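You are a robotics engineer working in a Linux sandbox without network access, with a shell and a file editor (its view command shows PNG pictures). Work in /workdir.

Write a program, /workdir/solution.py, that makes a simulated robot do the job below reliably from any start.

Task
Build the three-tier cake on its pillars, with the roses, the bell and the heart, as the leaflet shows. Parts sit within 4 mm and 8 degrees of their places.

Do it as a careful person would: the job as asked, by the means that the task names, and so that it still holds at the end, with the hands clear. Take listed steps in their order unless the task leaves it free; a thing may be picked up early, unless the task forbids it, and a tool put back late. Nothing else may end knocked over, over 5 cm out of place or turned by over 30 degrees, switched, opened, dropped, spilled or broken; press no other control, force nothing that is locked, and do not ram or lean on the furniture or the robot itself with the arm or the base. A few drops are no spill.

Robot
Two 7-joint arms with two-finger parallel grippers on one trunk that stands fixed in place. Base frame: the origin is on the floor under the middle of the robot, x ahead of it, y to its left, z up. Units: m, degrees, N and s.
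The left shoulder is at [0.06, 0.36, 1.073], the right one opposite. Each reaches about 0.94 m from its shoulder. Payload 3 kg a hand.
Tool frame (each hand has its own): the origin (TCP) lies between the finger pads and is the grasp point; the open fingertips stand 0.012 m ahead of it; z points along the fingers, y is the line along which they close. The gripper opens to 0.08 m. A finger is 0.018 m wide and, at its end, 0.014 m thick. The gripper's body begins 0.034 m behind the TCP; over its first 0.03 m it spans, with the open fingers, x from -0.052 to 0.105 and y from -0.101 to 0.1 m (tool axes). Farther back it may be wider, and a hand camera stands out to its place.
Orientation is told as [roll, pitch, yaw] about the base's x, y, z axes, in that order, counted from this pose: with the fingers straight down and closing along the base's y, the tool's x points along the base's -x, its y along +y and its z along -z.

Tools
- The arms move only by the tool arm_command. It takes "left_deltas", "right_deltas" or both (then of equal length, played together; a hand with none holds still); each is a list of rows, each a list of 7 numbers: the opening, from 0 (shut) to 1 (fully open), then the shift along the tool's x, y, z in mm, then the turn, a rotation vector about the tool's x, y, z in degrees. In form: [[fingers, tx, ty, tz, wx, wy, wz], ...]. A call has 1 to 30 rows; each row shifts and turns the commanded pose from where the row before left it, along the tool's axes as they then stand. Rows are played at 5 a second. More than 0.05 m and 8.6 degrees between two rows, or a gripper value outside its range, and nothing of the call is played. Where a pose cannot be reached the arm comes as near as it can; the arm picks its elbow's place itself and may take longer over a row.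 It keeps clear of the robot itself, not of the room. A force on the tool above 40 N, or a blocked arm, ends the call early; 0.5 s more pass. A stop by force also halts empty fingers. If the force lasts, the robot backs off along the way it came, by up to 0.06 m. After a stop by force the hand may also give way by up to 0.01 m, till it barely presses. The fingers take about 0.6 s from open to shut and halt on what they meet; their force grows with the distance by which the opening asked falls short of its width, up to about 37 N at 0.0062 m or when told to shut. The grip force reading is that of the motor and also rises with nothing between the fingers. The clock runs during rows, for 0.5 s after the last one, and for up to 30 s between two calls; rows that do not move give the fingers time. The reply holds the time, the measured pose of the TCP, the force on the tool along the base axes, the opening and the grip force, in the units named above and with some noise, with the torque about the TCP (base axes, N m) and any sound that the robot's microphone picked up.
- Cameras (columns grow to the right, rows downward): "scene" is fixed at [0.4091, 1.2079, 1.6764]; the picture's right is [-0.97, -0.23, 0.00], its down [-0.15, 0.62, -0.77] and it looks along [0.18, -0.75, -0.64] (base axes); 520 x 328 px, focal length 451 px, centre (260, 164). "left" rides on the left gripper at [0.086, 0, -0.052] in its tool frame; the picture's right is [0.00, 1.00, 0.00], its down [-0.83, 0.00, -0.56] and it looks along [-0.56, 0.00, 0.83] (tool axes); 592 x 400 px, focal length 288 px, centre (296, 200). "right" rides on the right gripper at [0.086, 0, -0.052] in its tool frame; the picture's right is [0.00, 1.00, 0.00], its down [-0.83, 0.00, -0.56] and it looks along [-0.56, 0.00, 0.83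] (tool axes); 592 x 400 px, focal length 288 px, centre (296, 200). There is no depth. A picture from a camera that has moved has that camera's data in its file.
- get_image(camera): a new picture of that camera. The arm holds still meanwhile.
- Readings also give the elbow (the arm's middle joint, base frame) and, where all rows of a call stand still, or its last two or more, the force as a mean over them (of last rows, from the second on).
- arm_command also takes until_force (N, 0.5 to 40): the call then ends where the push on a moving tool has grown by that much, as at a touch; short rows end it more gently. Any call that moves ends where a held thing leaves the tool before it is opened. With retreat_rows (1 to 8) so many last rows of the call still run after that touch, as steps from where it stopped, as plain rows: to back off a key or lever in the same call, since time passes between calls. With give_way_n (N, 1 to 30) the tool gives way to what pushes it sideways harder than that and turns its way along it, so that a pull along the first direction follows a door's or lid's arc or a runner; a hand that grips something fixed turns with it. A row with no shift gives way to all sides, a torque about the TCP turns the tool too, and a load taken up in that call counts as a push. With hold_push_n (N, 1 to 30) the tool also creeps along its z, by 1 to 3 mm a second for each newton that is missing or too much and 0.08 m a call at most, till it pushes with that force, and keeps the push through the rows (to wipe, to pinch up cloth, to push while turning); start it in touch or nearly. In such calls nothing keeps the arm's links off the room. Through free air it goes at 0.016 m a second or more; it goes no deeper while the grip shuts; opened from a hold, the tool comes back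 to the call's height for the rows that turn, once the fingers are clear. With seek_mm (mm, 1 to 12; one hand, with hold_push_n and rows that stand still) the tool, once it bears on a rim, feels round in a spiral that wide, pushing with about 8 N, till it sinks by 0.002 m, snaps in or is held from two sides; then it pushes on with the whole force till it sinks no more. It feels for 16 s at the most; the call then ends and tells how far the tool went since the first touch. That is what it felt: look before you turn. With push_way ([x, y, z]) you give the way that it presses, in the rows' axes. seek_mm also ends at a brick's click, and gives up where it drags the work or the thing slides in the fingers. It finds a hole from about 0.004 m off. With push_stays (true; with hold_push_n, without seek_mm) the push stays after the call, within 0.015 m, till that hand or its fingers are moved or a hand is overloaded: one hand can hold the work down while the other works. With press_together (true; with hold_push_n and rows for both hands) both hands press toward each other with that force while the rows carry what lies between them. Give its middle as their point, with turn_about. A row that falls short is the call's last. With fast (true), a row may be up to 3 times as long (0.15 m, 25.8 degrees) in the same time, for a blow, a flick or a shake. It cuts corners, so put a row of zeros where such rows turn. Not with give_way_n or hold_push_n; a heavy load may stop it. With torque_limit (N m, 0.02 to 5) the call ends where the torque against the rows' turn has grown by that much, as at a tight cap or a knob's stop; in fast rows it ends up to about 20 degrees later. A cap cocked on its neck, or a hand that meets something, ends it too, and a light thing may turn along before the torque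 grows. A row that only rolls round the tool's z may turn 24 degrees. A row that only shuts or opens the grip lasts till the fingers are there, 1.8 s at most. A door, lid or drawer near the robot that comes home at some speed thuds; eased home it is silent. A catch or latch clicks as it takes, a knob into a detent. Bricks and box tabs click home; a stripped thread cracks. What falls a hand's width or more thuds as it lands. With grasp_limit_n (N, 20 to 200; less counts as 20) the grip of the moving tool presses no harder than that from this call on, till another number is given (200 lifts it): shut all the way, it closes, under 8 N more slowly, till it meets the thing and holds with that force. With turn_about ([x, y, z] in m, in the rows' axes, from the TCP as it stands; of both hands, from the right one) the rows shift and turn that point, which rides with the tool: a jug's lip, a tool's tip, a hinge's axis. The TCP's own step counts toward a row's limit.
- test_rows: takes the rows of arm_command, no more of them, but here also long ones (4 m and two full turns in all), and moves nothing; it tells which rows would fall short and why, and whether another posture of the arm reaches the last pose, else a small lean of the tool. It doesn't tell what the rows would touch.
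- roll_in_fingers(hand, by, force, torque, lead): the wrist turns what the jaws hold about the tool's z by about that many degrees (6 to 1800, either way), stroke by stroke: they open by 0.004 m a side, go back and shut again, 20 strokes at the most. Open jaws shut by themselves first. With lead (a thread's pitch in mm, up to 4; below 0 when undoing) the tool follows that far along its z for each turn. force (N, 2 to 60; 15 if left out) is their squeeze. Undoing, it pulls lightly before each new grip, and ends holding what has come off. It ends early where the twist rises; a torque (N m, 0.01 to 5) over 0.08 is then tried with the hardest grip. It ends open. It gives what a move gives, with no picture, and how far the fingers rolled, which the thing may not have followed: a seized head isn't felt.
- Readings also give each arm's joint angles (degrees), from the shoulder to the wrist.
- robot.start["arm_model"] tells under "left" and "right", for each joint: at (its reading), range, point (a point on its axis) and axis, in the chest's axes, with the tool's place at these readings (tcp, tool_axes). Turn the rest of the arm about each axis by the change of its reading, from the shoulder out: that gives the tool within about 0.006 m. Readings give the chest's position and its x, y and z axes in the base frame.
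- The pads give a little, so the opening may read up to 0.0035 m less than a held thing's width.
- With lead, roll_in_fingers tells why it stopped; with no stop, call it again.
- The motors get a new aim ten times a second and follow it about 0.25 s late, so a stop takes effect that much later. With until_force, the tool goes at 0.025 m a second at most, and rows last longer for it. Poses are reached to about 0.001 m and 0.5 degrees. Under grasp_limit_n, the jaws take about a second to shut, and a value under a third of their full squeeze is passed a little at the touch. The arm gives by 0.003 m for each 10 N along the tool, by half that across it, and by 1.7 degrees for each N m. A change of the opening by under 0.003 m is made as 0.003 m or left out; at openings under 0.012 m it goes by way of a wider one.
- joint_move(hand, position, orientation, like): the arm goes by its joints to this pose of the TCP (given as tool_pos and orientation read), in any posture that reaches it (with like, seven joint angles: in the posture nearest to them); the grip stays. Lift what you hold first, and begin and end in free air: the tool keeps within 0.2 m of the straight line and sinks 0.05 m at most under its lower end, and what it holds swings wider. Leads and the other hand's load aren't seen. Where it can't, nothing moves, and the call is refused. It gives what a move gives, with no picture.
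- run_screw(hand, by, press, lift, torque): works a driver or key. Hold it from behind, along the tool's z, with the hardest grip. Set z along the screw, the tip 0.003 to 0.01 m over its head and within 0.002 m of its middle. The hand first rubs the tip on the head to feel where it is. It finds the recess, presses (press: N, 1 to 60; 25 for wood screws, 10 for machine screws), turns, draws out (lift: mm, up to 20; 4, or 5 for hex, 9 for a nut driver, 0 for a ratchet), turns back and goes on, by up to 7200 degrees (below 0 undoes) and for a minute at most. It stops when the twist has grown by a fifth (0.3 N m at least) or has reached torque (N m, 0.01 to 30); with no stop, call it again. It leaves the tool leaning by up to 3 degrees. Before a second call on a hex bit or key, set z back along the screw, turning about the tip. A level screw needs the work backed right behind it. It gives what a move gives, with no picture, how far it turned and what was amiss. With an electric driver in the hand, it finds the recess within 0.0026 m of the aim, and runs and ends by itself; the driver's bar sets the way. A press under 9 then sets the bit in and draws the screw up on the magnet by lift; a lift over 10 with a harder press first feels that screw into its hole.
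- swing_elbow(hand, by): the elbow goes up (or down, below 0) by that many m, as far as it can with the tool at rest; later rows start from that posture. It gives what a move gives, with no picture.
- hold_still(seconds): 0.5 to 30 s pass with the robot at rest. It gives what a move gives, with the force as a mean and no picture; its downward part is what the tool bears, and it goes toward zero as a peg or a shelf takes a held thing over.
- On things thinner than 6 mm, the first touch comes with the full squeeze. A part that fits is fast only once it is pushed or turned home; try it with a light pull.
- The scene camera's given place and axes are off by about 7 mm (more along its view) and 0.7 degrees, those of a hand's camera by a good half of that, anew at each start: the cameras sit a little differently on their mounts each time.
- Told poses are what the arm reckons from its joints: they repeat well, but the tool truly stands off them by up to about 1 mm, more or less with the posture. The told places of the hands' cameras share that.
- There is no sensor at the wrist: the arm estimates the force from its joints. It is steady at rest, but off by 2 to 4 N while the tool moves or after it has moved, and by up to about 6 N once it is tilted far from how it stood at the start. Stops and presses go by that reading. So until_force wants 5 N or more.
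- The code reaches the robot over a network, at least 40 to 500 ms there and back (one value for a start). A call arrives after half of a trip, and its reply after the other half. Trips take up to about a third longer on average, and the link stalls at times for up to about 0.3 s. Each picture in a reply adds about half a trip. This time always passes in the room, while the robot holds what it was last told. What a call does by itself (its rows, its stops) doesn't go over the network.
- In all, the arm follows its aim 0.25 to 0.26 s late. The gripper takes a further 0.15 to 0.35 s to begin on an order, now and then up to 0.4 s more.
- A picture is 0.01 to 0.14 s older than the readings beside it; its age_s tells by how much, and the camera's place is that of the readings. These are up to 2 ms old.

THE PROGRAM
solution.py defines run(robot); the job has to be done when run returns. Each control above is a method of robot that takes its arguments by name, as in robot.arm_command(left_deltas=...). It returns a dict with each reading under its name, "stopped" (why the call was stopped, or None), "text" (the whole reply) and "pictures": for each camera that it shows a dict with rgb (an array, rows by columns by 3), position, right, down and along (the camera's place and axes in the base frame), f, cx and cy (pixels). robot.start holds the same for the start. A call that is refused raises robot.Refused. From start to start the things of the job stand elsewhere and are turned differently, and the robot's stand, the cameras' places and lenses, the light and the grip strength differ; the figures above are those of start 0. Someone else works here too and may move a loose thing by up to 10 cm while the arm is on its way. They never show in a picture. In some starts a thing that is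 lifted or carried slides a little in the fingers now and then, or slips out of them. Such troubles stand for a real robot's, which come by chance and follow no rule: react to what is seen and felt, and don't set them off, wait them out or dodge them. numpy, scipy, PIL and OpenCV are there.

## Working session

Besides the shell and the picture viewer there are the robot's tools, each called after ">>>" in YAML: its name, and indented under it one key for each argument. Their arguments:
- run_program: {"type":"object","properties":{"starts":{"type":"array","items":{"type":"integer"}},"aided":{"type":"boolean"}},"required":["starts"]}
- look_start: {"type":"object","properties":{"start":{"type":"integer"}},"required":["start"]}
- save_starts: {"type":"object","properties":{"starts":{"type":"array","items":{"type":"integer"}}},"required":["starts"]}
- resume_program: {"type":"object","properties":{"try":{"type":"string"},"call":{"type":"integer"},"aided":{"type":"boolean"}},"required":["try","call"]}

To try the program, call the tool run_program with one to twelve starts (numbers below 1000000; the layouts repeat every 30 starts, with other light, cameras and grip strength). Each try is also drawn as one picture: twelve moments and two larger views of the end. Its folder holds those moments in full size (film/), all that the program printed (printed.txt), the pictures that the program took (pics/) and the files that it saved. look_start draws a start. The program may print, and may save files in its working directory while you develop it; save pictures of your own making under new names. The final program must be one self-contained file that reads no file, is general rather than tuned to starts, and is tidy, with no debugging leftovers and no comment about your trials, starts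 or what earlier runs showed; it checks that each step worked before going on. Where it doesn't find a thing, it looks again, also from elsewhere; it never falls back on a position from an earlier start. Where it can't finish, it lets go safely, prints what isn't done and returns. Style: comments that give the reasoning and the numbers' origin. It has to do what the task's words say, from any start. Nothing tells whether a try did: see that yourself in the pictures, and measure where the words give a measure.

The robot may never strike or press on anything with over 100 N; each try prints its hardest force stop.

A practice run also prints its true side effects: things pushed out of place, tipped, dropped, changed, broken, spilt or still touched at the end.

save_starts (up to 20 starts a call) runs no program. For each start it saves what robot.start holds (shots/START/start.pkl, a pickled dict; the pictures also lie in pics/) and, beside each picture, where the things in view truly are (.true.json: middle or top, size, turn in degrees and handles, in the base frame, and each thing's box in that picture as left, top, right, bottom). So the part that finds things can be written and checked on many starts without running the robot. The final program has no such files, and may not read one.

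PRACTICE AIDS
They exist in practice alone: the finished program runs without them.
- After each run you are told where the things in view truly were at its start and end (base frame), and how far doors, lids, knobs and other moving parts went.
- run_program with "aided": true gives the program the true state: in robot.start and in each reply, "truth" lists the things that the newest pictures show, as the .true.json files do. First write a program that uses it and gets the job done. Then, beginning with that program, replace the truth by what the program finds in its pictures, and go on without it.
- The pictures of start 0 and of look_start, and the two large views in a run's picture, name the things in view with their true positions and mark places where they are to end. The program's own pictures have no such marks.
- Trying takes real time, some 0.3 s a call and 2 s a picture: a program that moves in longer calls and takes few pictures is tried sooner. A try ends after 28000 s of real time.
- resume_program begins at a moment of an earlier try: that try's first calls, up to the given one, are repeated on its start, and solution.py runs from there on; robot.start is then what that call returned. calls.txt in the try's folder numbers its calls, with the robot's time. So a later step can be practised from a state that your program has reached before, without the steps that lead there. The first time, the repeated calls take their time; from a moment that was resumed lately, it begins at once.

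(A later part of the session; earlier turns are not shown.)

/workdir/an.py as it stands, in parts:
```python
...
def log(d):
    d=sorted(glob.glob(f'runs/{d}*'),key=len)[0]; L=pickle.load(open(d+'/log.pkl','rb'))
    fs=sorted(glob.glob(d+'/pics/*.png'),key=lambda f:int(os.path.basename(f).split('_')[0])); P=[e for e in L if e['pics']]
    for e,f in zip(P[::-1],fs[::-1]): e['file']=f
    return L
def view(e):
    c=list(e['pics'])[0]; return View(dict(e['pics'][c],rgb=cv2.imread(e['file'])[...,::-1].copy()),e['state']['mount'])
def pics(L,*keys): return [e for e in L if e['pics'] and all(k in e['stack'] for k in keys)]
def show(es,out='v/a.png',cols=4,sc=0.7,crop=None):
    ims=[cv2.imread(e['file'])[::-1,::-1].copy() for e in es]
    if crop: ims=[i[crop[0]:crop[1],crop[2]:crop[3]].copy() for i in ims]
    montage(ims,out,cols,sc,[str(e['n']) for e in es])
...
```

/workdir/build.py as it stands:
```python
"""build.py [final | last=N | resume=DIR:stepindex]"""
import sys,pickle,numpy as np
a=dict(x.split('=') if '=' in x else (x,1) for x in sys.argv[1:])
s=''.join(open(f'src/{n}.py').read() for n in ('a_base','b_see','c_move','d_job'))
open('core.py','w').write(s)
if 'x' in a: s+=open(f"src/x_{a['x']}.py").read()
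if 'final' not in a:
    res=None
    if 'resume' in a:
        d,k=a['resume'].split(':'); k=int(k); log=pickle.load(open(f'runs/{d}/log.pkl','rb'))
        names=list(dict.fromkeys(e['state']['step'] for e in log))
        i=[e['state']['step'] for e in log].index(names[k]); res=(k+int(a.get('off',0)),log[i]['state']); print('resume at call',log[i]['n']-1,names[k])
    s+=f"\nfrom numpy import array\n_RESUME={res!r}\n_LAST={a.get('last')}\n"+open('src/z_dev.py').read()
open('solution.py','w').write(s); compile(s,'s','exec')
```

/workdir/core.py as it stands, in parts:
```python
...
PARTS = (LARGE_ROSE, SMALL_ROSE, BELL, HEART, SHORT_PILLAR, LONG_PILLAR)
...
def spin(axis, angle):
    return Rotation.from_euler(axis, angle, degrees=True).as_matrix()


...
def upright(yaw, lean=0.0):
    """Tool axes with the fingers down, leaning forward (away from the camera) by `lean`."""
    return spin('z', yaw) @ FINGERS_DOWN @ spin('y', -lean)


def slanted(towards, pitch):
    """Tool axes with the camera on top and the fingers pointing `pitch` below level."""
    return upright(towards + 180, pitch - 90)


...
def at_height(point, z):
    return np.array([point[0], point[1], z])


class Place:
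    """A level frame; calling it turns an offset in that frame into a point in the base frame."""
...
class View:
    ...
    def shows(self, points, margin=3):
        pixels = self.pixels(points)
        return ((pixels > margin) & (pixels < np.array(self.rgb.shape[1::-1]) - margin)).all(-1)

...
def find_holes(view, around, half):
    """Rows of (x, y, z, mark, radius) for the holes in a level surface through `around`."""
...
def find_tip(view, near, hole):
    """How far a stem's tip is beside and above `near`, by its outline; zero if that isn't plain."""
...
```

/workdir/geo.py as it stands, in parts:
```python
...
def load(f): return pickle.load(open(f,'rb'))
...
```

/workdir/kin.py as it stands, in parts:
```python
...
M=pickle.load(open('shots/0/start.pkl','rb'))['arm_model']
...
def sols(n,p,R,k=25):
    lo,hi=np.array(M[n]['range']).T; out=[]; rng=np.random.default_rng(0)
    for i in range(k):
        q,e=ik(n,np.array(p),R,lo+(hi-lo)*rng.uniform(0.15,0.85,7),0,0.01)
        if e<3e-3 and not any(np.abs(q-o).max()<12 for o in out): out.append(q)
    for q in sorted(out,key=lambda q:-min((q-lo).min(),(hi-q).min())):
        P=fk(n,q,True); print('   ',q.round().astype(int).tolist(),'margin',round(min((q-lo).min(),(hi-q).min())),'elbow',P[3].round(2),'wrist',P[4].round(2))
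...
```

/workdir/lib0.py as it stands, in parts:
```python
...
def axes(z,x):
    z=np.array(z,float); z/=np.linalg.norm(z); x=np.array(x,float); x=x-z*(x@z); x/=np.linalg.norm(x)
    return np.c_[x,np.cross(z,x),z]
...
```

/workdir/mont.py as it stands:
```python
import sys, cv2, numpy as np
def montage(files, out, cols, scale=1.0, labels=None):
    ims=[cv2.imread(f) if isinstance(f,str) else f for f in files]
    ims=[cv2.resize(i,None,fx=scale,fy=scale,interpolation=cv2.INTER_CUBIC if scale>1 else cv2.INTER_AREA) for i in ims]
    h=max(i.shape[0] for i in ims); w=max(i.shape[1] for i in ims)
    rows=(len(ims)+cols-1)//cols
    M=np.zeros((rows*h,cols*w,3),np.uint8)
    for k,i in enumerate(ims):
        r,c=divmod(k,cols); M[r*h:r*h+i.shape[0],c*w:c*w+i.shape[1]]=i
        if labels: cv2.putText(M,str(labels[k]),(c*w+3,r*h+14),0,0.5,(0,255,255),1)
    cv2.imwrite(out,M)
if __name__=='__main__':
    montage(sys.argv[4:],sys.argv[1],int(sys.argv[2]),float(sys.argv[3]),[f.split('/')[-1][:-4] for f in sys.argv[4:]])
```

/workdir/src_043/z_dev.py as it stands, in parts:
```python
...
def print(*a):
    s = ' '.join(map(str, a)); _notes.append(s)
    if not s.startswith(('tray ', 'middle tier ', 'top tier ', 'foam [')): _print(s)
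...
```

View /workdir/v/a.png

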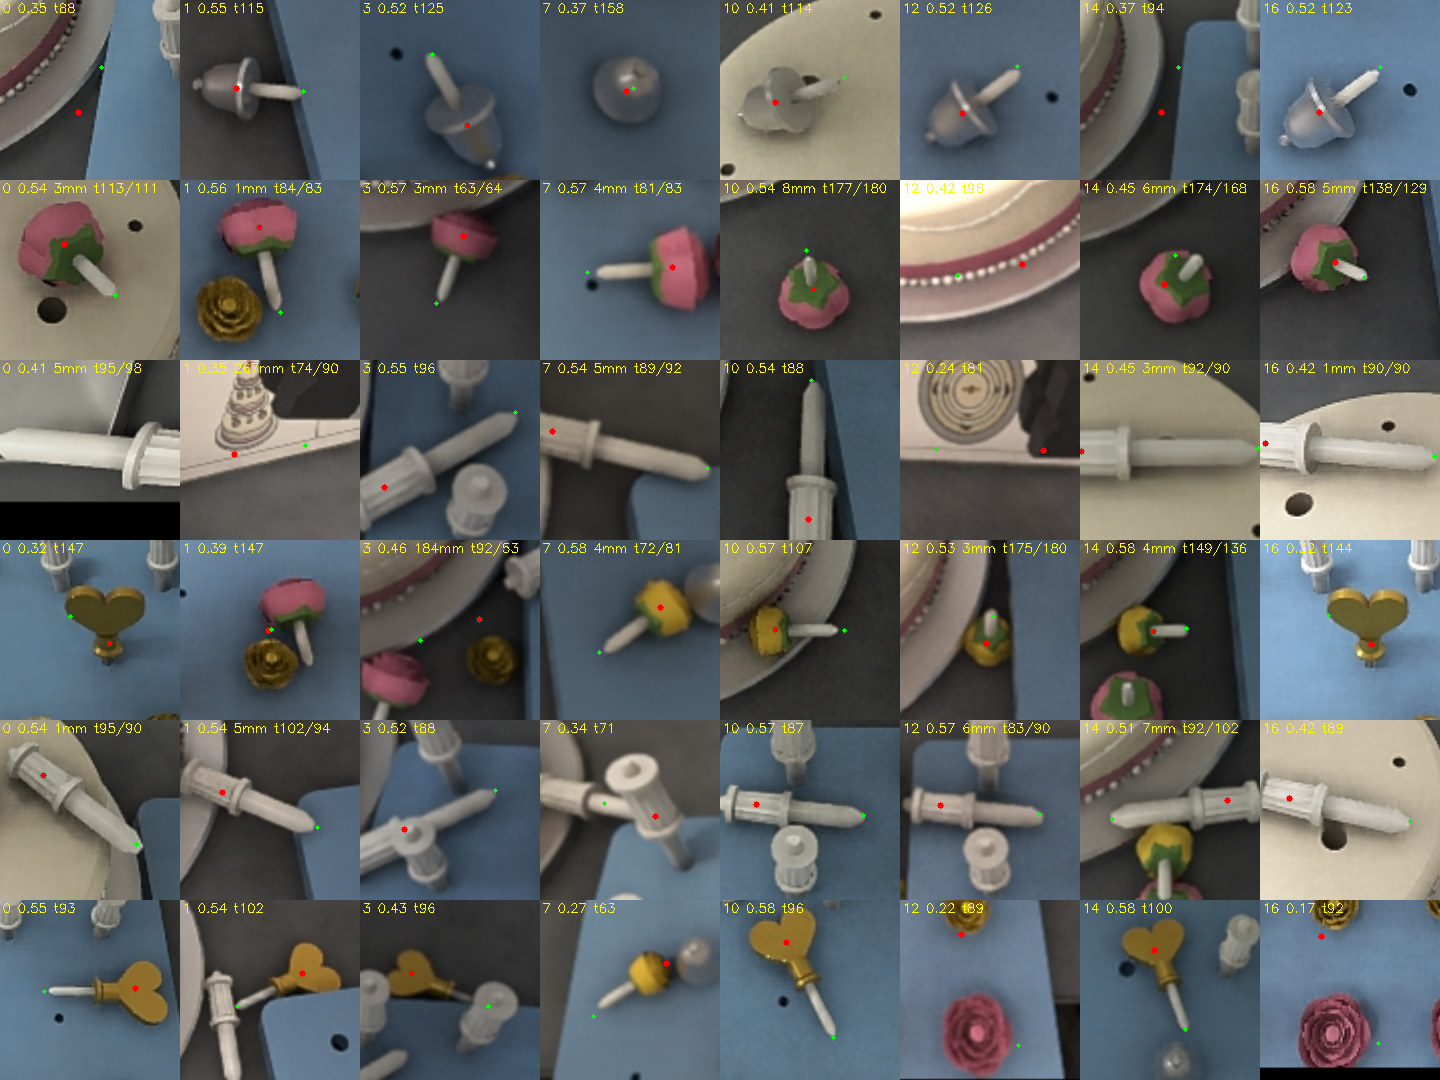

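```bash
cd /workdir && cat > t40.py <<'E'
from an import *
L=log('043_start74')
for e in L[-32:]:
    print(e['n'],e['call'],e['stack'][:4],np.round(e.get('left_tool_pos',0),3),e.get('left_width'),e.get('left_force'),(e.get('stopped') or '')[:40])
show(pics(L)[-8:],cols=4,sc=0.7)
E
python3 t40.py
```

```text
264 get_image ['look', 'grasp', 'take', 'set_part'] 0 None None 
265 arm_command ['move', 'grasp', 'take', 'set_part'] [0.566 0.061 0.804] 0.0398 [-1.0, 0.7, -2.4] 
266 arm_command ['feel', 'grasp', 'take', 'set_part'] [0.566 0.06  0.777] 0.0398 [-0.6, 1.3, -0.6] 
267 arm_command ['grip', 'pinch', 'grasp', 'take'] [0.566 0.06  0.777] 0.0217 [-0.2, 1.7, -0.2] 
268 arm_command ['take', 'set_part', 'set_roses', 'g'] [0.566 0.06  0.828] 0.0217 [-1.3, 1.4, -2.1] 
269 get_image ['look', 'take', 'set_part', 'set_roses'] 0 None None 
270 arm_command ['move', 'travel', 'insert', 'set_part'] [0.795 0.233 0.962] 0.0215 [-0.9, 1.2, 0.1] 
271 get_image ['look', 'insert', 'set_part', 'set_roses'] 0 None None 
272 arm_command ['move', 'insert', 'set_part', 'set_roses'] [0.794 0.229 0.962] 0.0215 [-1.1, 1.6, -1.2] 
273 arm_command ['move', 'settle', 'enter', 'insert'] [0.794 0.228 0.946] 0.0215 [-0.2, 0.6, 0.7] 
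274 arm_command ['move', 'settle', 'enter', 'insert'] [0.795 0.229 0.945] 0.0215 [0.2, 1.3, 0.3] 
275 arm_command ['enter', 'insert', 'set_part', 'set_roses'] [0.795 0.229 0.926] 0.0215 [-1.7, 0.2, 1.4] stopped in row 22 (left hand): the force
276 arm_command ['enter', 'insert', 'set_part', 'set_roses'] [0.795 0.229 0.926] 0.0215 [-0.8, -0.4, 2.2] stopped in row 5 (left hand): the force 
277 arm_command ['grip', 'let_go', 'insert', 'set_part'] [0.795 0.229 0.926] 0.0305 [-0.4, -0.7, 1.5] 
278 arm_command ['move', 'shift', 'let_go', 'insert'] [0.795 0.229 0.961] 0.0305 [-0.5, 2.0, -1.9] 
279 get_image ['look', 'stands_in', 'insert', 'set_part'] 0 None None 
280 arm_command ['move', 'shift', 'stands_in', 'insert'] [0.775 0.229 1.001] 0.0305 [0.2, -0.1, -0.5] 
281 get_image ['look', 'stands_in', 'insert', 'set_part'] 0 None None 
282 arm_command ['move', 'shift', 'stands_in', 'insert'] [0.755 0.23  1.041] 0.0305 [1.1, 0.9, -1.9] 
283 arm_command ['grip', 'set_part', 'set_roses', 'g'] [0.755 0.229 1.041] 0.08 [0.6, 0.8, -0.9] 
284 arm_command ['move', 'travel', 'has_fallen_into', 'set_part'] [0.794 0.232 0.942] 0.08 [-0.3, 1.3, 0.3] 
285 get_image ['look', 'stands_in', 'has_fallen_into', 'set_part'] 0 None None 
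286 arm_command ['move', 'shift', 'stands_in', 'has_fallen_into'] [0.774 0.232 0.981] 0.08 [0.1, 0.6, -2.6] 
287 get_image ['look', 'stands_in', 'has_fallen_into', 'set_part'] 0 None None 
288 arm_command ['move', 'shift', 'stands_in', 'has_fallen_into'] [0.754 0.233 1.021] 0.08 [0.1, 0.2, -0.9] 
289 arm_command ['move', 'travel', 'has_fallen_into', 'set_part'] [0.566 0.059 0.815] 0.08 [-0.5, 1.8, 0.2] 
290 get_image ['look', 'stands_in', 'has_fallen_into', 'set_part'] 0 None None 
291 arm_command ['move', 'shift', 'stands_in', 'has_fallen_into'] [0.546 0.059 0.854] 0.08 [0.1, -0.8, -2.1] 
292 get_image ['look', 'stands_in', 'has_fallen_into', 'set_part'] 0 None None 
293 arm_command ['move', 'shift', 'stands_in', 'has_fallen_into'] [0.526 0.06  0.894] 0.08 [-0.1, 0.5, -0.6] 
294 arm_command ['park', 'give_up'] [0.479 0.3   1.099] 0.08 [0.0, 0.4, -1.0] 
295 joint_move ['swing', 'park', 'give_up'] [0.48 0.3  1.1 ] 0.08 [0.3, 0.6, -0.9] 
```

View /workdir/v/a.png

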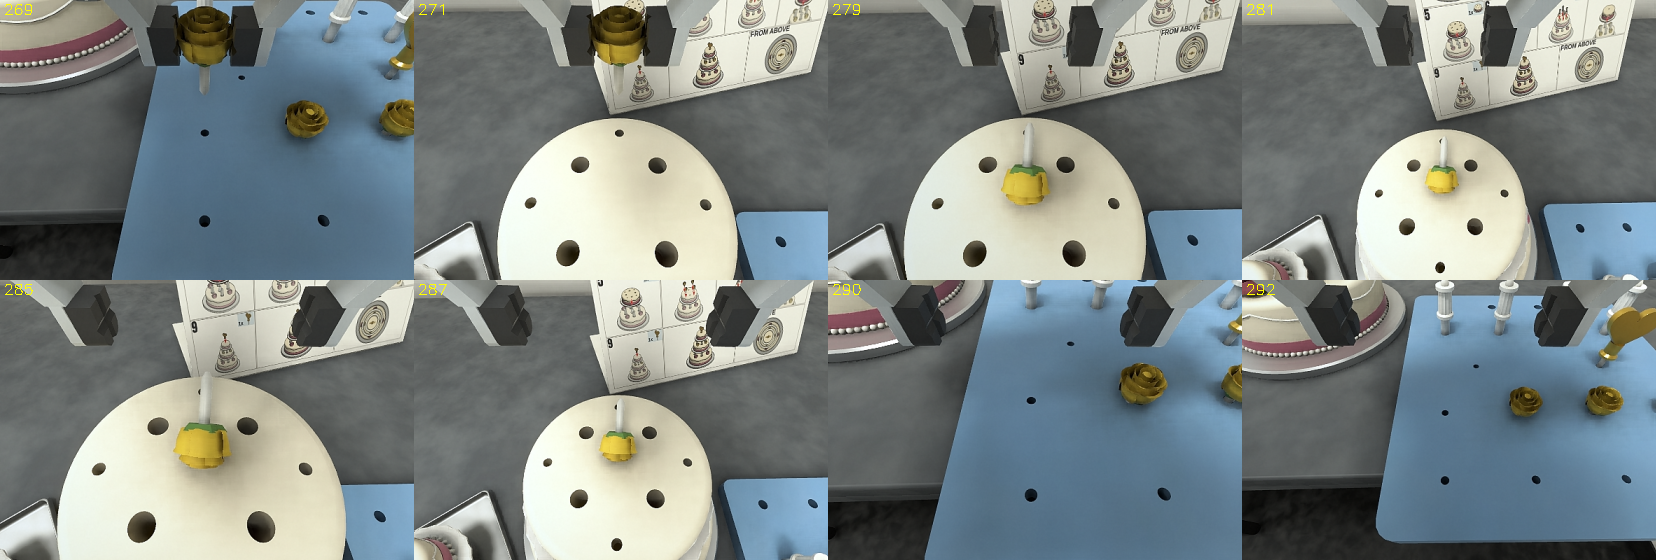

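```bash
cd /workdir && cat > t41.py <<'E'
from an import *
import sys
rows=[]
for d in sorted(glob.glob('runs/039_*')+glob.glob('runs/043_*')):
    L=log(d[5:])
    tip=None
    for i,e in enumerate(L):
        if e['pics'] and e['stack'][:2]==['look','take']:
            part=[q for q in PARTS if q.name==e['loc']['part']][0]; v=view(e); foam=Place(*e['state']['foam']); at,axes,w=e['hand']; slot=e['loc']['slot']
            holes=find_holes(v,foam(*slot),0.01); t=at_height(holes[0] if len(holes) else foam(*slot),at[2]-part.grip)
            off0=find_tip(v,t,part.hole); tip=axes.T@(t+off0-at); ax0=axes
        if e['pics'] and e['stack'][:2]==['look','insert']:
            part=[q for q in PARTS if q.name==e['loc']['part']][0]; v=view(e); at,axes,w=e['hand']
            off=find_tip(v,at+axes@tip,part.hole)
            rows.append((d[9:],e['n'],part.name,(off0@ax0[:,1])*1000,off0[2]*1000,(off@axes[:,1])*1000,off[2]*1000,tip[1]*1000,tip[0]*1000))
pickle.dump(rows,open('t41.pkl','wb'))
A=np.array([r[3:] for r in rows]); print(len(A)); 
for name in [p.name for p in PARTS]:
    B=A[[r[2]==name for r in rows]]; print(name,len(B),'mean',B.mean(0).round(1),'sd',B.std(0).round(1),'zero',(B[:,2:4]==0).all(1).sum())
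for r in rows:
    if abs(r[5])>0.9 or abs(r[6])>2 or abs(r[3])>1.5: print(r[:3],np.round(r[3:],1))
E
python3 t41.py
```

```text
403
large rose 92 mean [ 0.2 -0.1 -0.1 -0.4  0.3 -0.1] sd [0.4 0.6 0.4 0.6 0.6 0.6] zero 6
small rose 88 mean [ 0.2 -0.1 -0.1 -0.5  0.2  0.3] sd [0.4 0.6 0.6 1.4 0.5 0.6] zero 12
bell 24 mean [ 0.  -0.8 -0.   0.1  0.1 -0.2] sd [0.4 0.7 0.4 0.5 0.9 0.6] zero 8
heart 23 mean [-0.2 -1.3  0.7  1.1 -0.   0.2] sd [0.4 0.5 1.7 2.2 0.4 0.5] zero 6
short pillar 84 mean [ 0.   0.   0.1 -0.3  0.1  1.5] sd [0.6 0.7 0.3 0.8 0.4 2.8] zero 5
long pillar 92 mean [ 0.1 -0.2  0.  -0.1  0.1  7.8] sd [0.5 1.  0.1 0.3 0.7 8.8] zero 78
('start62', 62, 'large rose') [-0.  -1.2 -1.2 -0.9  0.7 -1.7]
('start63', 84, 'large rose') [-0.3  0.3 -0.3 -2.4  0.6 -0.8]
('start63', 394, 'short pillar') [ 0.9 -0.3  0.9 -0.3 -0.1  0.2]
('start64', 269, 'small rose') [-0.3 -0.9  0.3 -2.7 -0.4 -0.4]
('start65', 82, 'large rose') [ 0.6  0.  -0.  -2.4  0.9 -0.2]
('start65', 364, 'short pillar') [ 0.6 -1.2  0.3 -3.6  0.  -0.2]
('start65', 474, 'heart') [-0.6 -1.5  4.5  5.7 -0.2 -0.6]
('start65', 482, 'heart') [-0.6 -1.5  4.2  5.7 -0.2 -0.6]
('start68', 270, 'small rose') [ 0.3  0.9 -0.3 -2.4 -0.1 -0.8]
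('start72', 467, 'heart') [-0.3 -1.5  4.5  5.7  0.4  0.6]
('start72', 475, 'heart') [-0.3 -1.5  4.2  5.7  0.4  0.6]
('start74', 271, 'small rose') [  0.    0.    4.2 -12.3  -0.1   0.3]
('start76', 341, 'short pillar') [-0.6  0.9  0.3 -2.1  0.4  6.7]
('start82', 386, 'short pillar') [-0.3 -0.6  1.2 -2.4 -0.1  0.7]
('start83', 317, 'small rose') [ 0.  -0.9 -1.2 -0.3  0.6  0.5]
```

```bash
cd /workdir && cat > t42.py <<'E'
from an import *
L=log('043_start76')
P=[e for e in pics(L) if e['loc'].get('part')=='small rose' and np.allclose(e['loc']['hole'],(0,0.0475))]
for e in L:
    if e['loc'].get('part')=='small rose' and np.allclose(e['loc']['hole'],(0,0.0475)) and 'left_force' in e: print(e['n'],e['stack'][:3],np.round(e['left_tool_pos'],3),e['left_width'],e['left_force'],(e.get('stopped') or '')[:20])
Q=[e for e in pics(L) if e['n']>P[-1]['n']]
print([(e['n'],e['stack'][1:3]) for e in Q][::3])
show(P+[e for e in Q if 'check_cake' in e['stack'] or 'centre' in e['stack'] or 'put_tray_back' in e['stack']][:4],cols=4,sc=0.7)
E
python3 t42.py
```

```text
276 ['move', 'travel', 'locate'] [ 0.523 -0.102  0.912] 0.0296 [1.8, -0.2, 1.2] 
278 ['move', 'grasp', 'take'] [ 0.523 -0.069  0.87 ] 0.0394 [1.6, 3.5, 2.3] 
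280 ['move', 'grasp', 'take'] [ 0.523 -0.071  0.804] 0.0394 [1.9, 1.7, 1.6] 
281 ['feel', 'grasp', 'take'] [ 0.523 -0.07   0.777] 0.0394 [1.0, 1.0, 1.9] 
282 ['move', 'grasp', 'take'] [ 0.523 -0.071  0.778] 0.0394 [1.0, 1.9, 0.9] 
283 ['grip', 'pinch', 'grasp'] [ 0.524 -0.071  0.778] 0.0219 [1.5, 0.6, 0.7] 
284 ['take', 'set_part', 'set_roses'] [ 0.524 -0.07   0.83 ] 0.0219 [0.4, 1.3, -1.3] 
286 ['move', 'travel', 'insert'] [0.736 0.234 0.963] 0.0214 [2.2, 1.5, 0.0] 
288 ['move', 'insert', 'set_part'] [0.736 0.234 0.963] 0.0214 [1.9, 1.9, -0.2] 
289 ['move', 'settle', 'enter'] [0.738 0.235 0.934] 0.0214 [0.3, 0.3, 1.3] 
290 ['move', 'settle', 'enter'] [0.736 0.234 0.933] 0.0214 [0.7, 0.8, 0.5] 
291 ['enter', 'insert', 'set_part'] [0.737 0.234 0.909] 0.0214 [0.7, -0.7, 3.5] 
292 ['grip', 'let_go', 'insert'] [0.737 0.234 0.909] 0.0304 [1.0, -0.7, 3.6] 
293 ['move', 'shift', 'let_go'] [0.736 0.234 0.945] 0.0304 [2.4, -1.1, 0.3] 
[(296, ['locate', 'locate_foam']), (306, ['insert', 'set_part']), (316, ['grasp', 'take']), (330, ['stands_in', 'insert']), (339, ['take', 'set_part']), (349, ['locate', 'locate_foam']), (358, ['insert', 'set_part']), (370, ['grasp', 'take']), (383, ['stands_in', 'insert']), (393, ['take', 'set_part']), (403, ['locate', 'locate_tray']), (416, ['locate', 'locate_top']), (427, ['sight_top_hole', 'sight_tier']), (434, ['sight_top_hole', 'take_up']), (445, ['sight_top_hole', 'sight_tier']), (452, ['sight_top_hole', 'sight_tier']), (466, ['grasp', 'take']), (480, ['grasp', 'take']), (494, ['stands_in', 'insert']), (513, ['locate', 'locate_tray']), (532, ['locate', 'locate_foam'])]
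```

View /workdir/v/a.png

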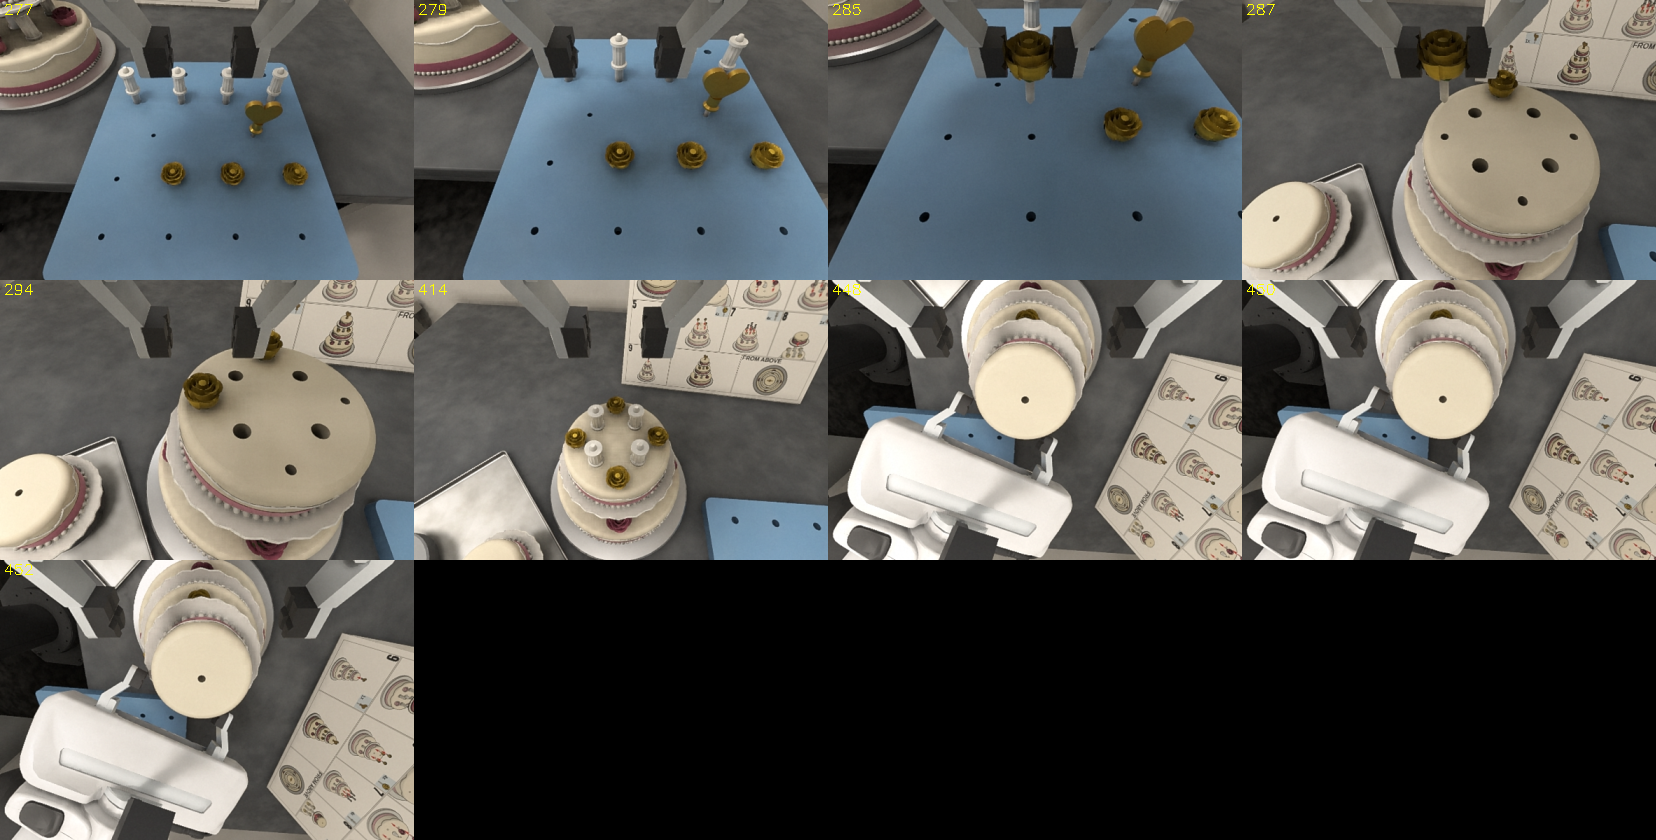

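```bash
cd /workdir && cat > t43.py <<'E'
from an import *
L=log('043_start76')
c=np.array([0.736,0.234,0.9075]); ims=[]
for e in pics(L):
    if e['n']<290: continue
    v=view(e)
    if v.shows(c,30) and np.linalg.norm(v.at-c)<0.27:
        plan,_=v.plan(v.rgb[...,::-1].copy(),Place(c,0),0.018,0.0002); plan=np.clip(plan*1.8,0,255).astype(np.uint8)
        cv2.putText(plan,str(e['n']),(2,12),0,0.45,(0,255,255),1); ims.append(plan)
ims=ims[:32]; ims+=[ims[0]*0]*(-len(ims)%8)
cv2.imwrite('v/a.png',np.vstack([np.hstack(ims[i:i+8]) for i in range(0,len(ims),8)]))
for e in L:
    if 436<e['n']<460 and 'left_force' in e: print(e['n'],e['stack'][:3],np.round(e['left_tool_pos'],3),e['left_force'],np.round(e['right_tool_pos'],3),e['right_force'])
E
python3 t43.py
```

```text
437 ['go', 'set_tier', 'set_top_tier'] [0.741 0.216 0.957] [-0.6, 7.4, -3.9] [0.734 0.162 0.958] [0.6, -2.7, 2.1]
438 ['go', 'set_down', 'set_tier'] [0.741 0.216 0.93 ] [-0.1, 5.4, -4.5] [0.734 0.161 0.931] [1.8, -2.9, 3.1]
440 ['go', 'set_down', 'set_tier'] [0.739 0.219 0.93 ] [-0.3, 4.2, -4.1] [0.732 0.164 0.931] [1.6, -3.4, 2.1]
442 ['go', 'set_down', 'set_tier'] [0.74  0.219 0.926] [-0.5, 6.5, -2.3] [0.733 0.164 0.927] [1.5, -4.3, 2.2]
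443 ['go', 'set_down', 'set_tier'] [0.74  0.219 0.922] [-0.1, 5.2, 0.2] [0.732 0.165 0.926] [1.1, -2.6, 0.5]
444 ['go', 'set_down', 'set_tier'] [0.738 0.227 0.922] [1.1, 0.4, -1.2] [0.726 0.152 0.926] [0.8, -0.3, 0.6]
446 ['go', 'centre', 'set_tier'] [0.736 0.249 0.933] [1.0, 2.3, -1.0] [0.717 0.131 0.937] [0.8, 0.4, 1.0]
447 ['go', 'centre', 'set_tier'] [0.738 0.24  1.013] [-0.4, 5.1, -1.2] [0.724 0.139 0.94 ] [0.9, 0.8, 0.2]
449 ['go', 'centre', 'set_tier'] [0.739 0.24  1.013] [-0.5, 5.0, -1.2] [0.726 0.145 0.941] [0.7, 0.4, 0.7]
451 ['go', 'centre', 'set_tier'] [0.739 0.24  1.013] [-0.4, 4.9, -1.0] [0.727 0.146 0.941] [0.5, 0.2, 0.0]
453 ['go', 'centre', 'set_tier'] [0.739 0.24  1.013] [-0.2, 4.8, -0.9] [0.721 0.132 0.94 ] [-0.3, 1.1, 0.8]
454 ['move', 'shift', 'withdraw'] [0.739 0.24  1.013] [-0.2, 2.9, 0.1] [0.675 0.025 0.997] [-0.4, 2.0, 1.5]
455 ['withdraw', 'set_tier', 'set_top_tier'] [0.738 0.24  1.013] [0.5, 2.8, -0.8] [0.675 0.024 1.058] [1.2, -0.3, 1.9]
456 ['swing', 'withdraw', 'set_tier'] [0.738 0.24  1.013] [0.7, 2.4, 1.3] [ 0.4   -0.1    1.051] [2.3, 1.2, 0.4]
457 ['move', 'withdraw', 'set_tier'] [0.738 0.24  1.013] [0.9, 3.2, -0.4] [ 0.349 -0.45   1.1  ] [1.4, 0.3, -0.7]
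458 ['move', 'withdraw', 'set_tier'] [0.689 0.241 1.053] [1.7, 0.7, 0.1] [ 0.35 -0.45  1.1 ] [1.0, -0.6, 0.0]
459 ['park', 'withdraw', 'set_tier'] [0.48  0.3   1.099] [1.0, 1.0, 0.5] [ 0.35 -0.45  1.1 ] [1.9, 0.0, -0.5]
```

View /workdir/v/a.png

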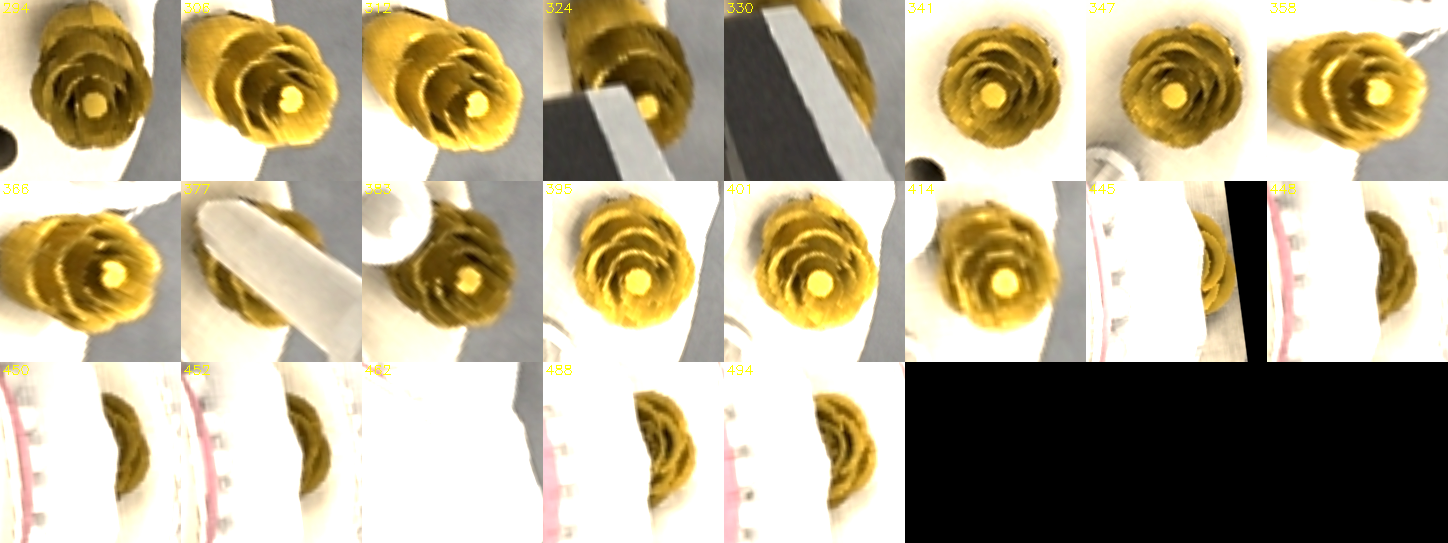

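```bash
cd /workdir && cat > solution.py <<'E'
def run(robot):
    r = robot.get_image(camera='left')
    print([(t['name'][:11], [round(v,3) for v in t['centre']], t['yaw'], t.get('tilt')) for t in r['truth'] if 'small' in t['name']])
E
sed -n '283,296p' runs/043_start76/calls.txt | cut -c1-100
```

```text
283 451.9 s arm_command
284 453.9 s arm_command
285 454.0 s get_image
286 458.1 s arm_command
287 458.2 s get_image
288 459.2 s arm_command
289 460.0 s arm_command
290 460.9 s arm_command
291 466.3 s arm_command
292 467.8 s arm_command
293 469.1 s arm_command
294 469.2 s get_image
295 472.5 s arm_command
296 472.6 s get_image
```

>>> resume_program:
  try: "043_start76"
  call: 293
  aided: true

```text
start 76: the program ran to its end; ended at 469 s after 1 calls; force stops 0; side effects: none; picture: runs/044_start76/film.png
truly, at the start (base frame, m): bottom cake tier middle [0.742, 0.186, 0.773], turned -83.0 degrees; middle cake tier middle [0.685, 0.585, 0.794], turned -80.0 degrees; top cake tier middle [0.836, 0.512, 0.792], turned -80.0 degrees; large sugar rose middle [0.609, -0.046, 0.766], turned -88.0 degrees; small sugar rose middle [0.666, -0.044, 0.764], turned -88.0 degrees; short pillar middle [0.782, -0.041, 0.78], turned -88.0 degrees; long pillar middle [0.842, -0.039, 0.789], turned -88.0 degrees; large sugar rose middle [0.611, -0.108, 0.766], turned -88.0 degrees; small sugar rose middle [0.668, -0.106, 0.764], turned -88.0 degrees; short pillar middle [0.784, -0.103, 0.78], turned -88.0 degrees; long pillar middle [0.844, -0.101, 0.789], turned -88.0 degrees; large sugar rose middle [0.613, -0.17, 0.766], turned -88.0 degrees; small sugar rose middle [0.67, -0.168, 0.764], turned -88.0 degrees; short pillar middle [0.786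, -0.165, 0.78], turned -88.0 degrees; long pillar middle [0.846, -0.163, 0.789], turned -88.0 degrees; large sugar rose middle [0.615, -0.232, 0.766], turned -88.0 degrees
truly, at the end (base frame, m): bottom cake tier middle [0.742, 0.186, 0.773], turned -83.0 degrees; middle cake tier middle [0.741, 0.187, 0.868], turned -83.0 degrees; top cake tier middle [0.678, 0.388, 0.792], turned -56.0 degrees; small sugar rose middle [0.788, 0.193, 0.893], turned -101.0 degrees; short pillar middle [0.637, -0.004, 0.78], turned -88.0 degrees; large sugar rose middle [0.733, 0.257, 0.806], turned -82.0 degrees; small sugar rose middle [0.736, 0.234, 0.893], turned -66.0 degrees; short pillar middle [0.639, -0.066, 0.78], turned -88.0 degrees; large sugar rose middle [0.751, 0.115, 0.806], turned -83.0 degrees; small sugar rose middle [0.525, -0.132, 0.764], turned -88.0 degrees; short pillar middle [0.641, -0.128, 0.78], turned -88.0 degrees; large sugar rose middle [0.671, 0.177, 0.806], turned -83.0 degrees; small sugar rose middle [0.527, -0.195, 0.764], turned -88.0 degrees; short pillar middle [0.644, -0.19, 0.78], turned -88.0 degrees; heart topper middle [0.586, -0.163, 0.78], turned -88.0 degrees; tier tray middle [0.578, 0.392, 0.754], turned -56.0 degrees
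[('small sugar', [0.788, 0.193, 0.893], -101.0, 0), ('small sugar', [0.736, 0.234, 0.893], -66.0, 0), ('small sugar', [0.525, -0.132, 0.764], -88.0, 2)]
```

```bash
cd /workdir && python3 build.py >/dev/null; cat kin.py; cat t32.py; cat stub.py | head -40; python3 -c "
import pickle,glob
s=pickle.load(open(sorted(glob.glob('shots/*/start.pkl'))[0],'rb'))
for h in ('left','right'):
    m=s['arm_model'][h]; print(h,[ (j['range']) for j in (m['joints'] if isinstance(m,dict) and 'joints' in m else m)])
"
```

```text
import numpy as np,pickle
from scipy.spatial.transform import Rotation as Rot
from scipy.optimize import least_squares
from lib0 import ori,axes
M=pickle.load(open('shots/0/start.pkl','rb'))['arm_model']
CH=np.array([0,0,1.073])
def fk(n,q,pts=False):
    m=M[n]; R=np.eye(3); t=np.zeros(3); P=[]
    for a,p,qi,q0 in zip(m['axis'],m['point'],q,m['at']):
        a=np.array(a);p=np.array(p); P.append(R@p+t+CH)
        Q=Rot.from_rotvec(a/np.linalg.norm(a)*(qi-q0),degrees=True).as_matrix()
        t=t+R@(p-Q@p); R=R@Q
    A=np.array(m['tool_axes']).T
    if pts: return P
    return R@m['tcp']+t+CH,R@A
def ik(n,p,R,q0,w=1e-4,center=0):
    lo,hi=np.array(M[n]['range']).T
    def f(q):
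        a,B=fk(n,q); return np.r_[(a-p)*10,Rot.from_matrix(B.T@R).as_rotvec(),w*(q-q0)/57,center*((q-(lo+hi)/2)/((hi-lo)/2))**4]
    r=least_squares(f,np.clip(q0,lo+1,hi-1),bounds=(lo,hi)); return r.x,np.linalg.norm(r.fun[:6])
def sols(n,p,R,k=25):
    lo,hi=np.array(M[n]['range']).T; out=[]; rng=np.random.default_rng(0)
    for i in range(k):
        q,e=ik(n,np.array(p),R,lo+(hi-lo)*rng.uniform(0.15,0.85,7),0,0.01)
        if e<3e-3 and not any(np.abs(q-o).max()<12 for o in out): out.append(q)
    for q in sorted(out,key=lambda q:-min((q-lo).min(),(hi-q).min())):
        P=fk(n,q,True); print('   ',q.round().astype(int).tolist(),'margin',round(min((q-lo).min(),(hi-q).min())),'elbow',P[3].round(2),'wrist',P[4].round(2))
if __name__=='__main__':
    for s in (1,-1):
        for name,p,z,x in [('pinch',[0.52,0.55,0.776],[1,0,0],[0,s,0]),('mid',[0.65,0.2,0.87],[1,0,0],[0,s,0]),('top',[0.73,0.255,0.95],[0,-1,0],[s,0,0])]:
            print(name,s); sols('left',p,axes(z,x),14)
from an import *
import sys
def drops(run):
    out=[]
    for d in sorted(glob.glob(f'runs/{run}_*'),key=lambda d:int(d.split('start')[1])):
        L=log(d[5:])
        for part in PARTS:
            es=[e for e in L if e['pics'] and e['stack'][1]=='_drop' and e['state']['step']==part.name]
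            if len(es)<3: continue
            st=es[0]['state']; foam=Place(*st['foam']); best=None
            for e in L[es[0]['n']-1:]:
                for t in truth(e,TN[part.name]):
                    if t['tilt']>15 and best is None: best=t
            out.append((d[5:],part,es,best,foam,Place(at_height(st['cake'][0],0.8065),st['cake'][1]),st))
    return out
if __name__=='__main__':
  for d,part,es,t,foam,cake,st in drops(sys.argv[1]):
    dr=st['dropped']
    print(d[9:].ljust(3),part.name.ljust(13),'drop at',(foam.local(dr)*100).round().astype(int),end=' ')
    if t: print('foam-local',(foam.local(t['centre'])*1000).round().astype(int),'to cake',round(flat(t['centre']-cake.at)*1000),'tilt',t['tilt'],'away',round(flat(t['centre']-dr)*1000),'edge',round((t['centre'][0]-st['edge'])*1000))
    else: print('-')
from core import *
import pickle
class R:
    class Refused(Exception): pass
    def __init__(s):
        s.start=pickle.load(open('shots/0/start.pkl','rb')); s.p={h:[np.array(s.start[h+'_tool_pos']),FINGERS_DOWN.copy(),0.08] for h in('left','right')}; s.rows=0
    def rep(s):
        r={'stopped':None}
        for h,(p,R_,w) in s.p.items():
            r[h+'_tool_pos']=p.tolist(); r[h+'_orientation']=Rotation.from_matrix(R_@FINGERS_DOWN).as_euler('xyz',degrees=True).tolist(); r[h+'_width']=w; r[h+'_force']=[0,0,0]
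        return r
    def arm_command(s,**k):
        for h in s.p:
            rows=k.get(h+'_deltas',[]); assert len(rows)<=30
            for r in rows:
                assert np.linalg.norm(r[1:4])<=50 and np.linalg.norm(r[4:])<=8.6 and 0<=r[0]<=1,r
                p,R_,w=s.p[h]; s.p[h]=[p+R_@r[1:4]/1000,R_@Rotation.from_rotvec(r[4:],degrees=True).as_matrix(),r[0]*0.08]; s.rows+=1
        return s.rep()
    def joint_move(s,hand,position,orientation,like):
        s.p[hand][:2]=[np.array(position),Rotation.from_euler('xyz',orientation,degrees=True).as_matrix()@FINGERS_DOWN]; return s.rep()
if __name__=='__main__':
    r=R(); j=Job(r); seat=Place([0.716,0.183,0.842],3)
    c=Cradle((j.left,j.right),MIDDLE,(-98,42),Hold(seat(z=0.0092),3,(40,40),(-0.003,-0.01),(-0.0097,-0.004),0))
    for h,a in zip(c.hands,c.aims): h.swing(a,[0]*7)
    j.sight_tier=lambda t,f:(None,Place(f.at-0.002*heading(45),0))
    j.centre(c,seat); print(j.left.at,j.right.at,r.rows); j.left.pinch(0.006)Traceback (most recent call last):
  File "<string>", line 5, in <module>
    m=s['arm_model'][h]; print(h,[ (j['range']) for j in (m['joints'] if isinstance(m,dict) and 'joints' in m else m)])
                                    ~^^^^^^^^^
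TypeError: string indices must be integers, not 'str'
```

```bash
cd /workdir && cat > t44.py <<'E'
from kin import *
from core import *
print(M['left']['range']); print(M['right']['range'])
p=np.array([0.45,0.03,1.05])
for name,h,R in [('R cam up','right',slanted(90,25)),('R cam down','right',upright(90,65)),
   ('L cam up','left',slanted(-90,35)),('L cam down','left',upright(-90,55)),('L cross a','left',slanted(-90,40)@spin('z',90)),('L cross b','left',slanted(-90,40)@spin('z',-90))]:
    print(name); sols(h,p,R,10)
E
python3 t44.py
```

```text
[[-164.0, 164.0], [-99.0, 99.0], [-164.0, 164.0], [6.0, 174.0], [-164.0, 164.0], [-33.0, 179.0], [-209.0, 119.0]]
[[-164.0, 164.0], [-99.0, 99.0], [-164.0, 164.0], [6.0, 174.0], [-164.0, 164.0], [-33.0, 179.0], [-209.0, 119.0]]
R cam up
    [61, -5, -26, 138, 94, 46, 52] margin 36 elbow [ 0.11 -0.34  1.39] wrist [ 0.38 -0.13  1.19]
    [126, -81, -94, 140, -71, 16, -197] margin 12 elbow [ 0.31 -0.56  1.12] wrist [ 0.42 -0.19  1.06]
    [-54, 80, 86, 140, -71, 16, -197] margin 12 elbow [ 0.31 -0.56  1.12] wrist [ 0.42 -0.19  1.06]
    [143, -47, -110, 117, -135, -26, -113] margin 7 elbow [ 0.3  -0.45  1.27] wrist [ 0.53 -0.17  1.11]
    [-37, 46, 69, 118, -132, -27, -115] margin 6 elbow [ 0.3  -0.45  1.27] wrist [ 0.53 -0.17  1.1 ]
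R cam down
    [59, -5, -24, 138, 94, 46, -128] margin 36 elbow [ 0.11 -0.33  1.39] wrist [ 0.38 -0.13  1.19]
    [-60, 30, 102, 139, 77, 22, -125] margin 35 elbow [ 0.2  -0.44  1.36] wrist [ 0.38 -0.14  1.18]
L cam up
    [-16, -15, 44, 143, 85, 56, 61] margin 31 elbow [0.05 0.3  1.39] wrist [0.37 0.18 1.2 ]
    [-65, 81, 93, 144, -65, 31, -201] margin 8 elbow [0.27 0.61 1.13] wrist [0.42 0.25 1.1 ]
    [115, -81, -87, 144, -65, 31, -201] margin 8 elbow [0.27 0.61 1.13] wrist [0.42 0.25 1.1 ]
    [137, -37, -108, 117, -149, -33, -96] margin 0 elbow [0.27 0.45 1.31] wrist [0.54 0.2  1.16]
    [-43, 37, 72, 117, -149, -33, -96] margin 0 elbow [0.27 0.45 1.31] wrist [0.54 0.2  1.16]
L cam down
    [33, -11, -3, 143, 78, 46, -118] margin 31 elbow [0.08 0.35 1.4 ] wrist [0.37 0.18 1.2 ]
    [-75, 35, 111, 147, 43, 19, -98] margin 27 elbow [0.17 0.49 1.35] wrist [0.36 0.19 1.18]
L cross a
    [-7, -14, 37, 142, 78, 51, -24] margin 32 elbow [0.05 0.31 1.4 ] wrist [0.37 0.17 1.21]
L cross b
    [-67, 60, 96, 147, -39, 22, -126] margin 27 elbow [0.24 0.58 1.24] wrist [0.4  0.23 1.13]
    [112, -57, -83, 147, -32, 20, -130] margin 27 elbow [0.23 0.57 1.26] wrist [0.39 0.23 1.13]
```

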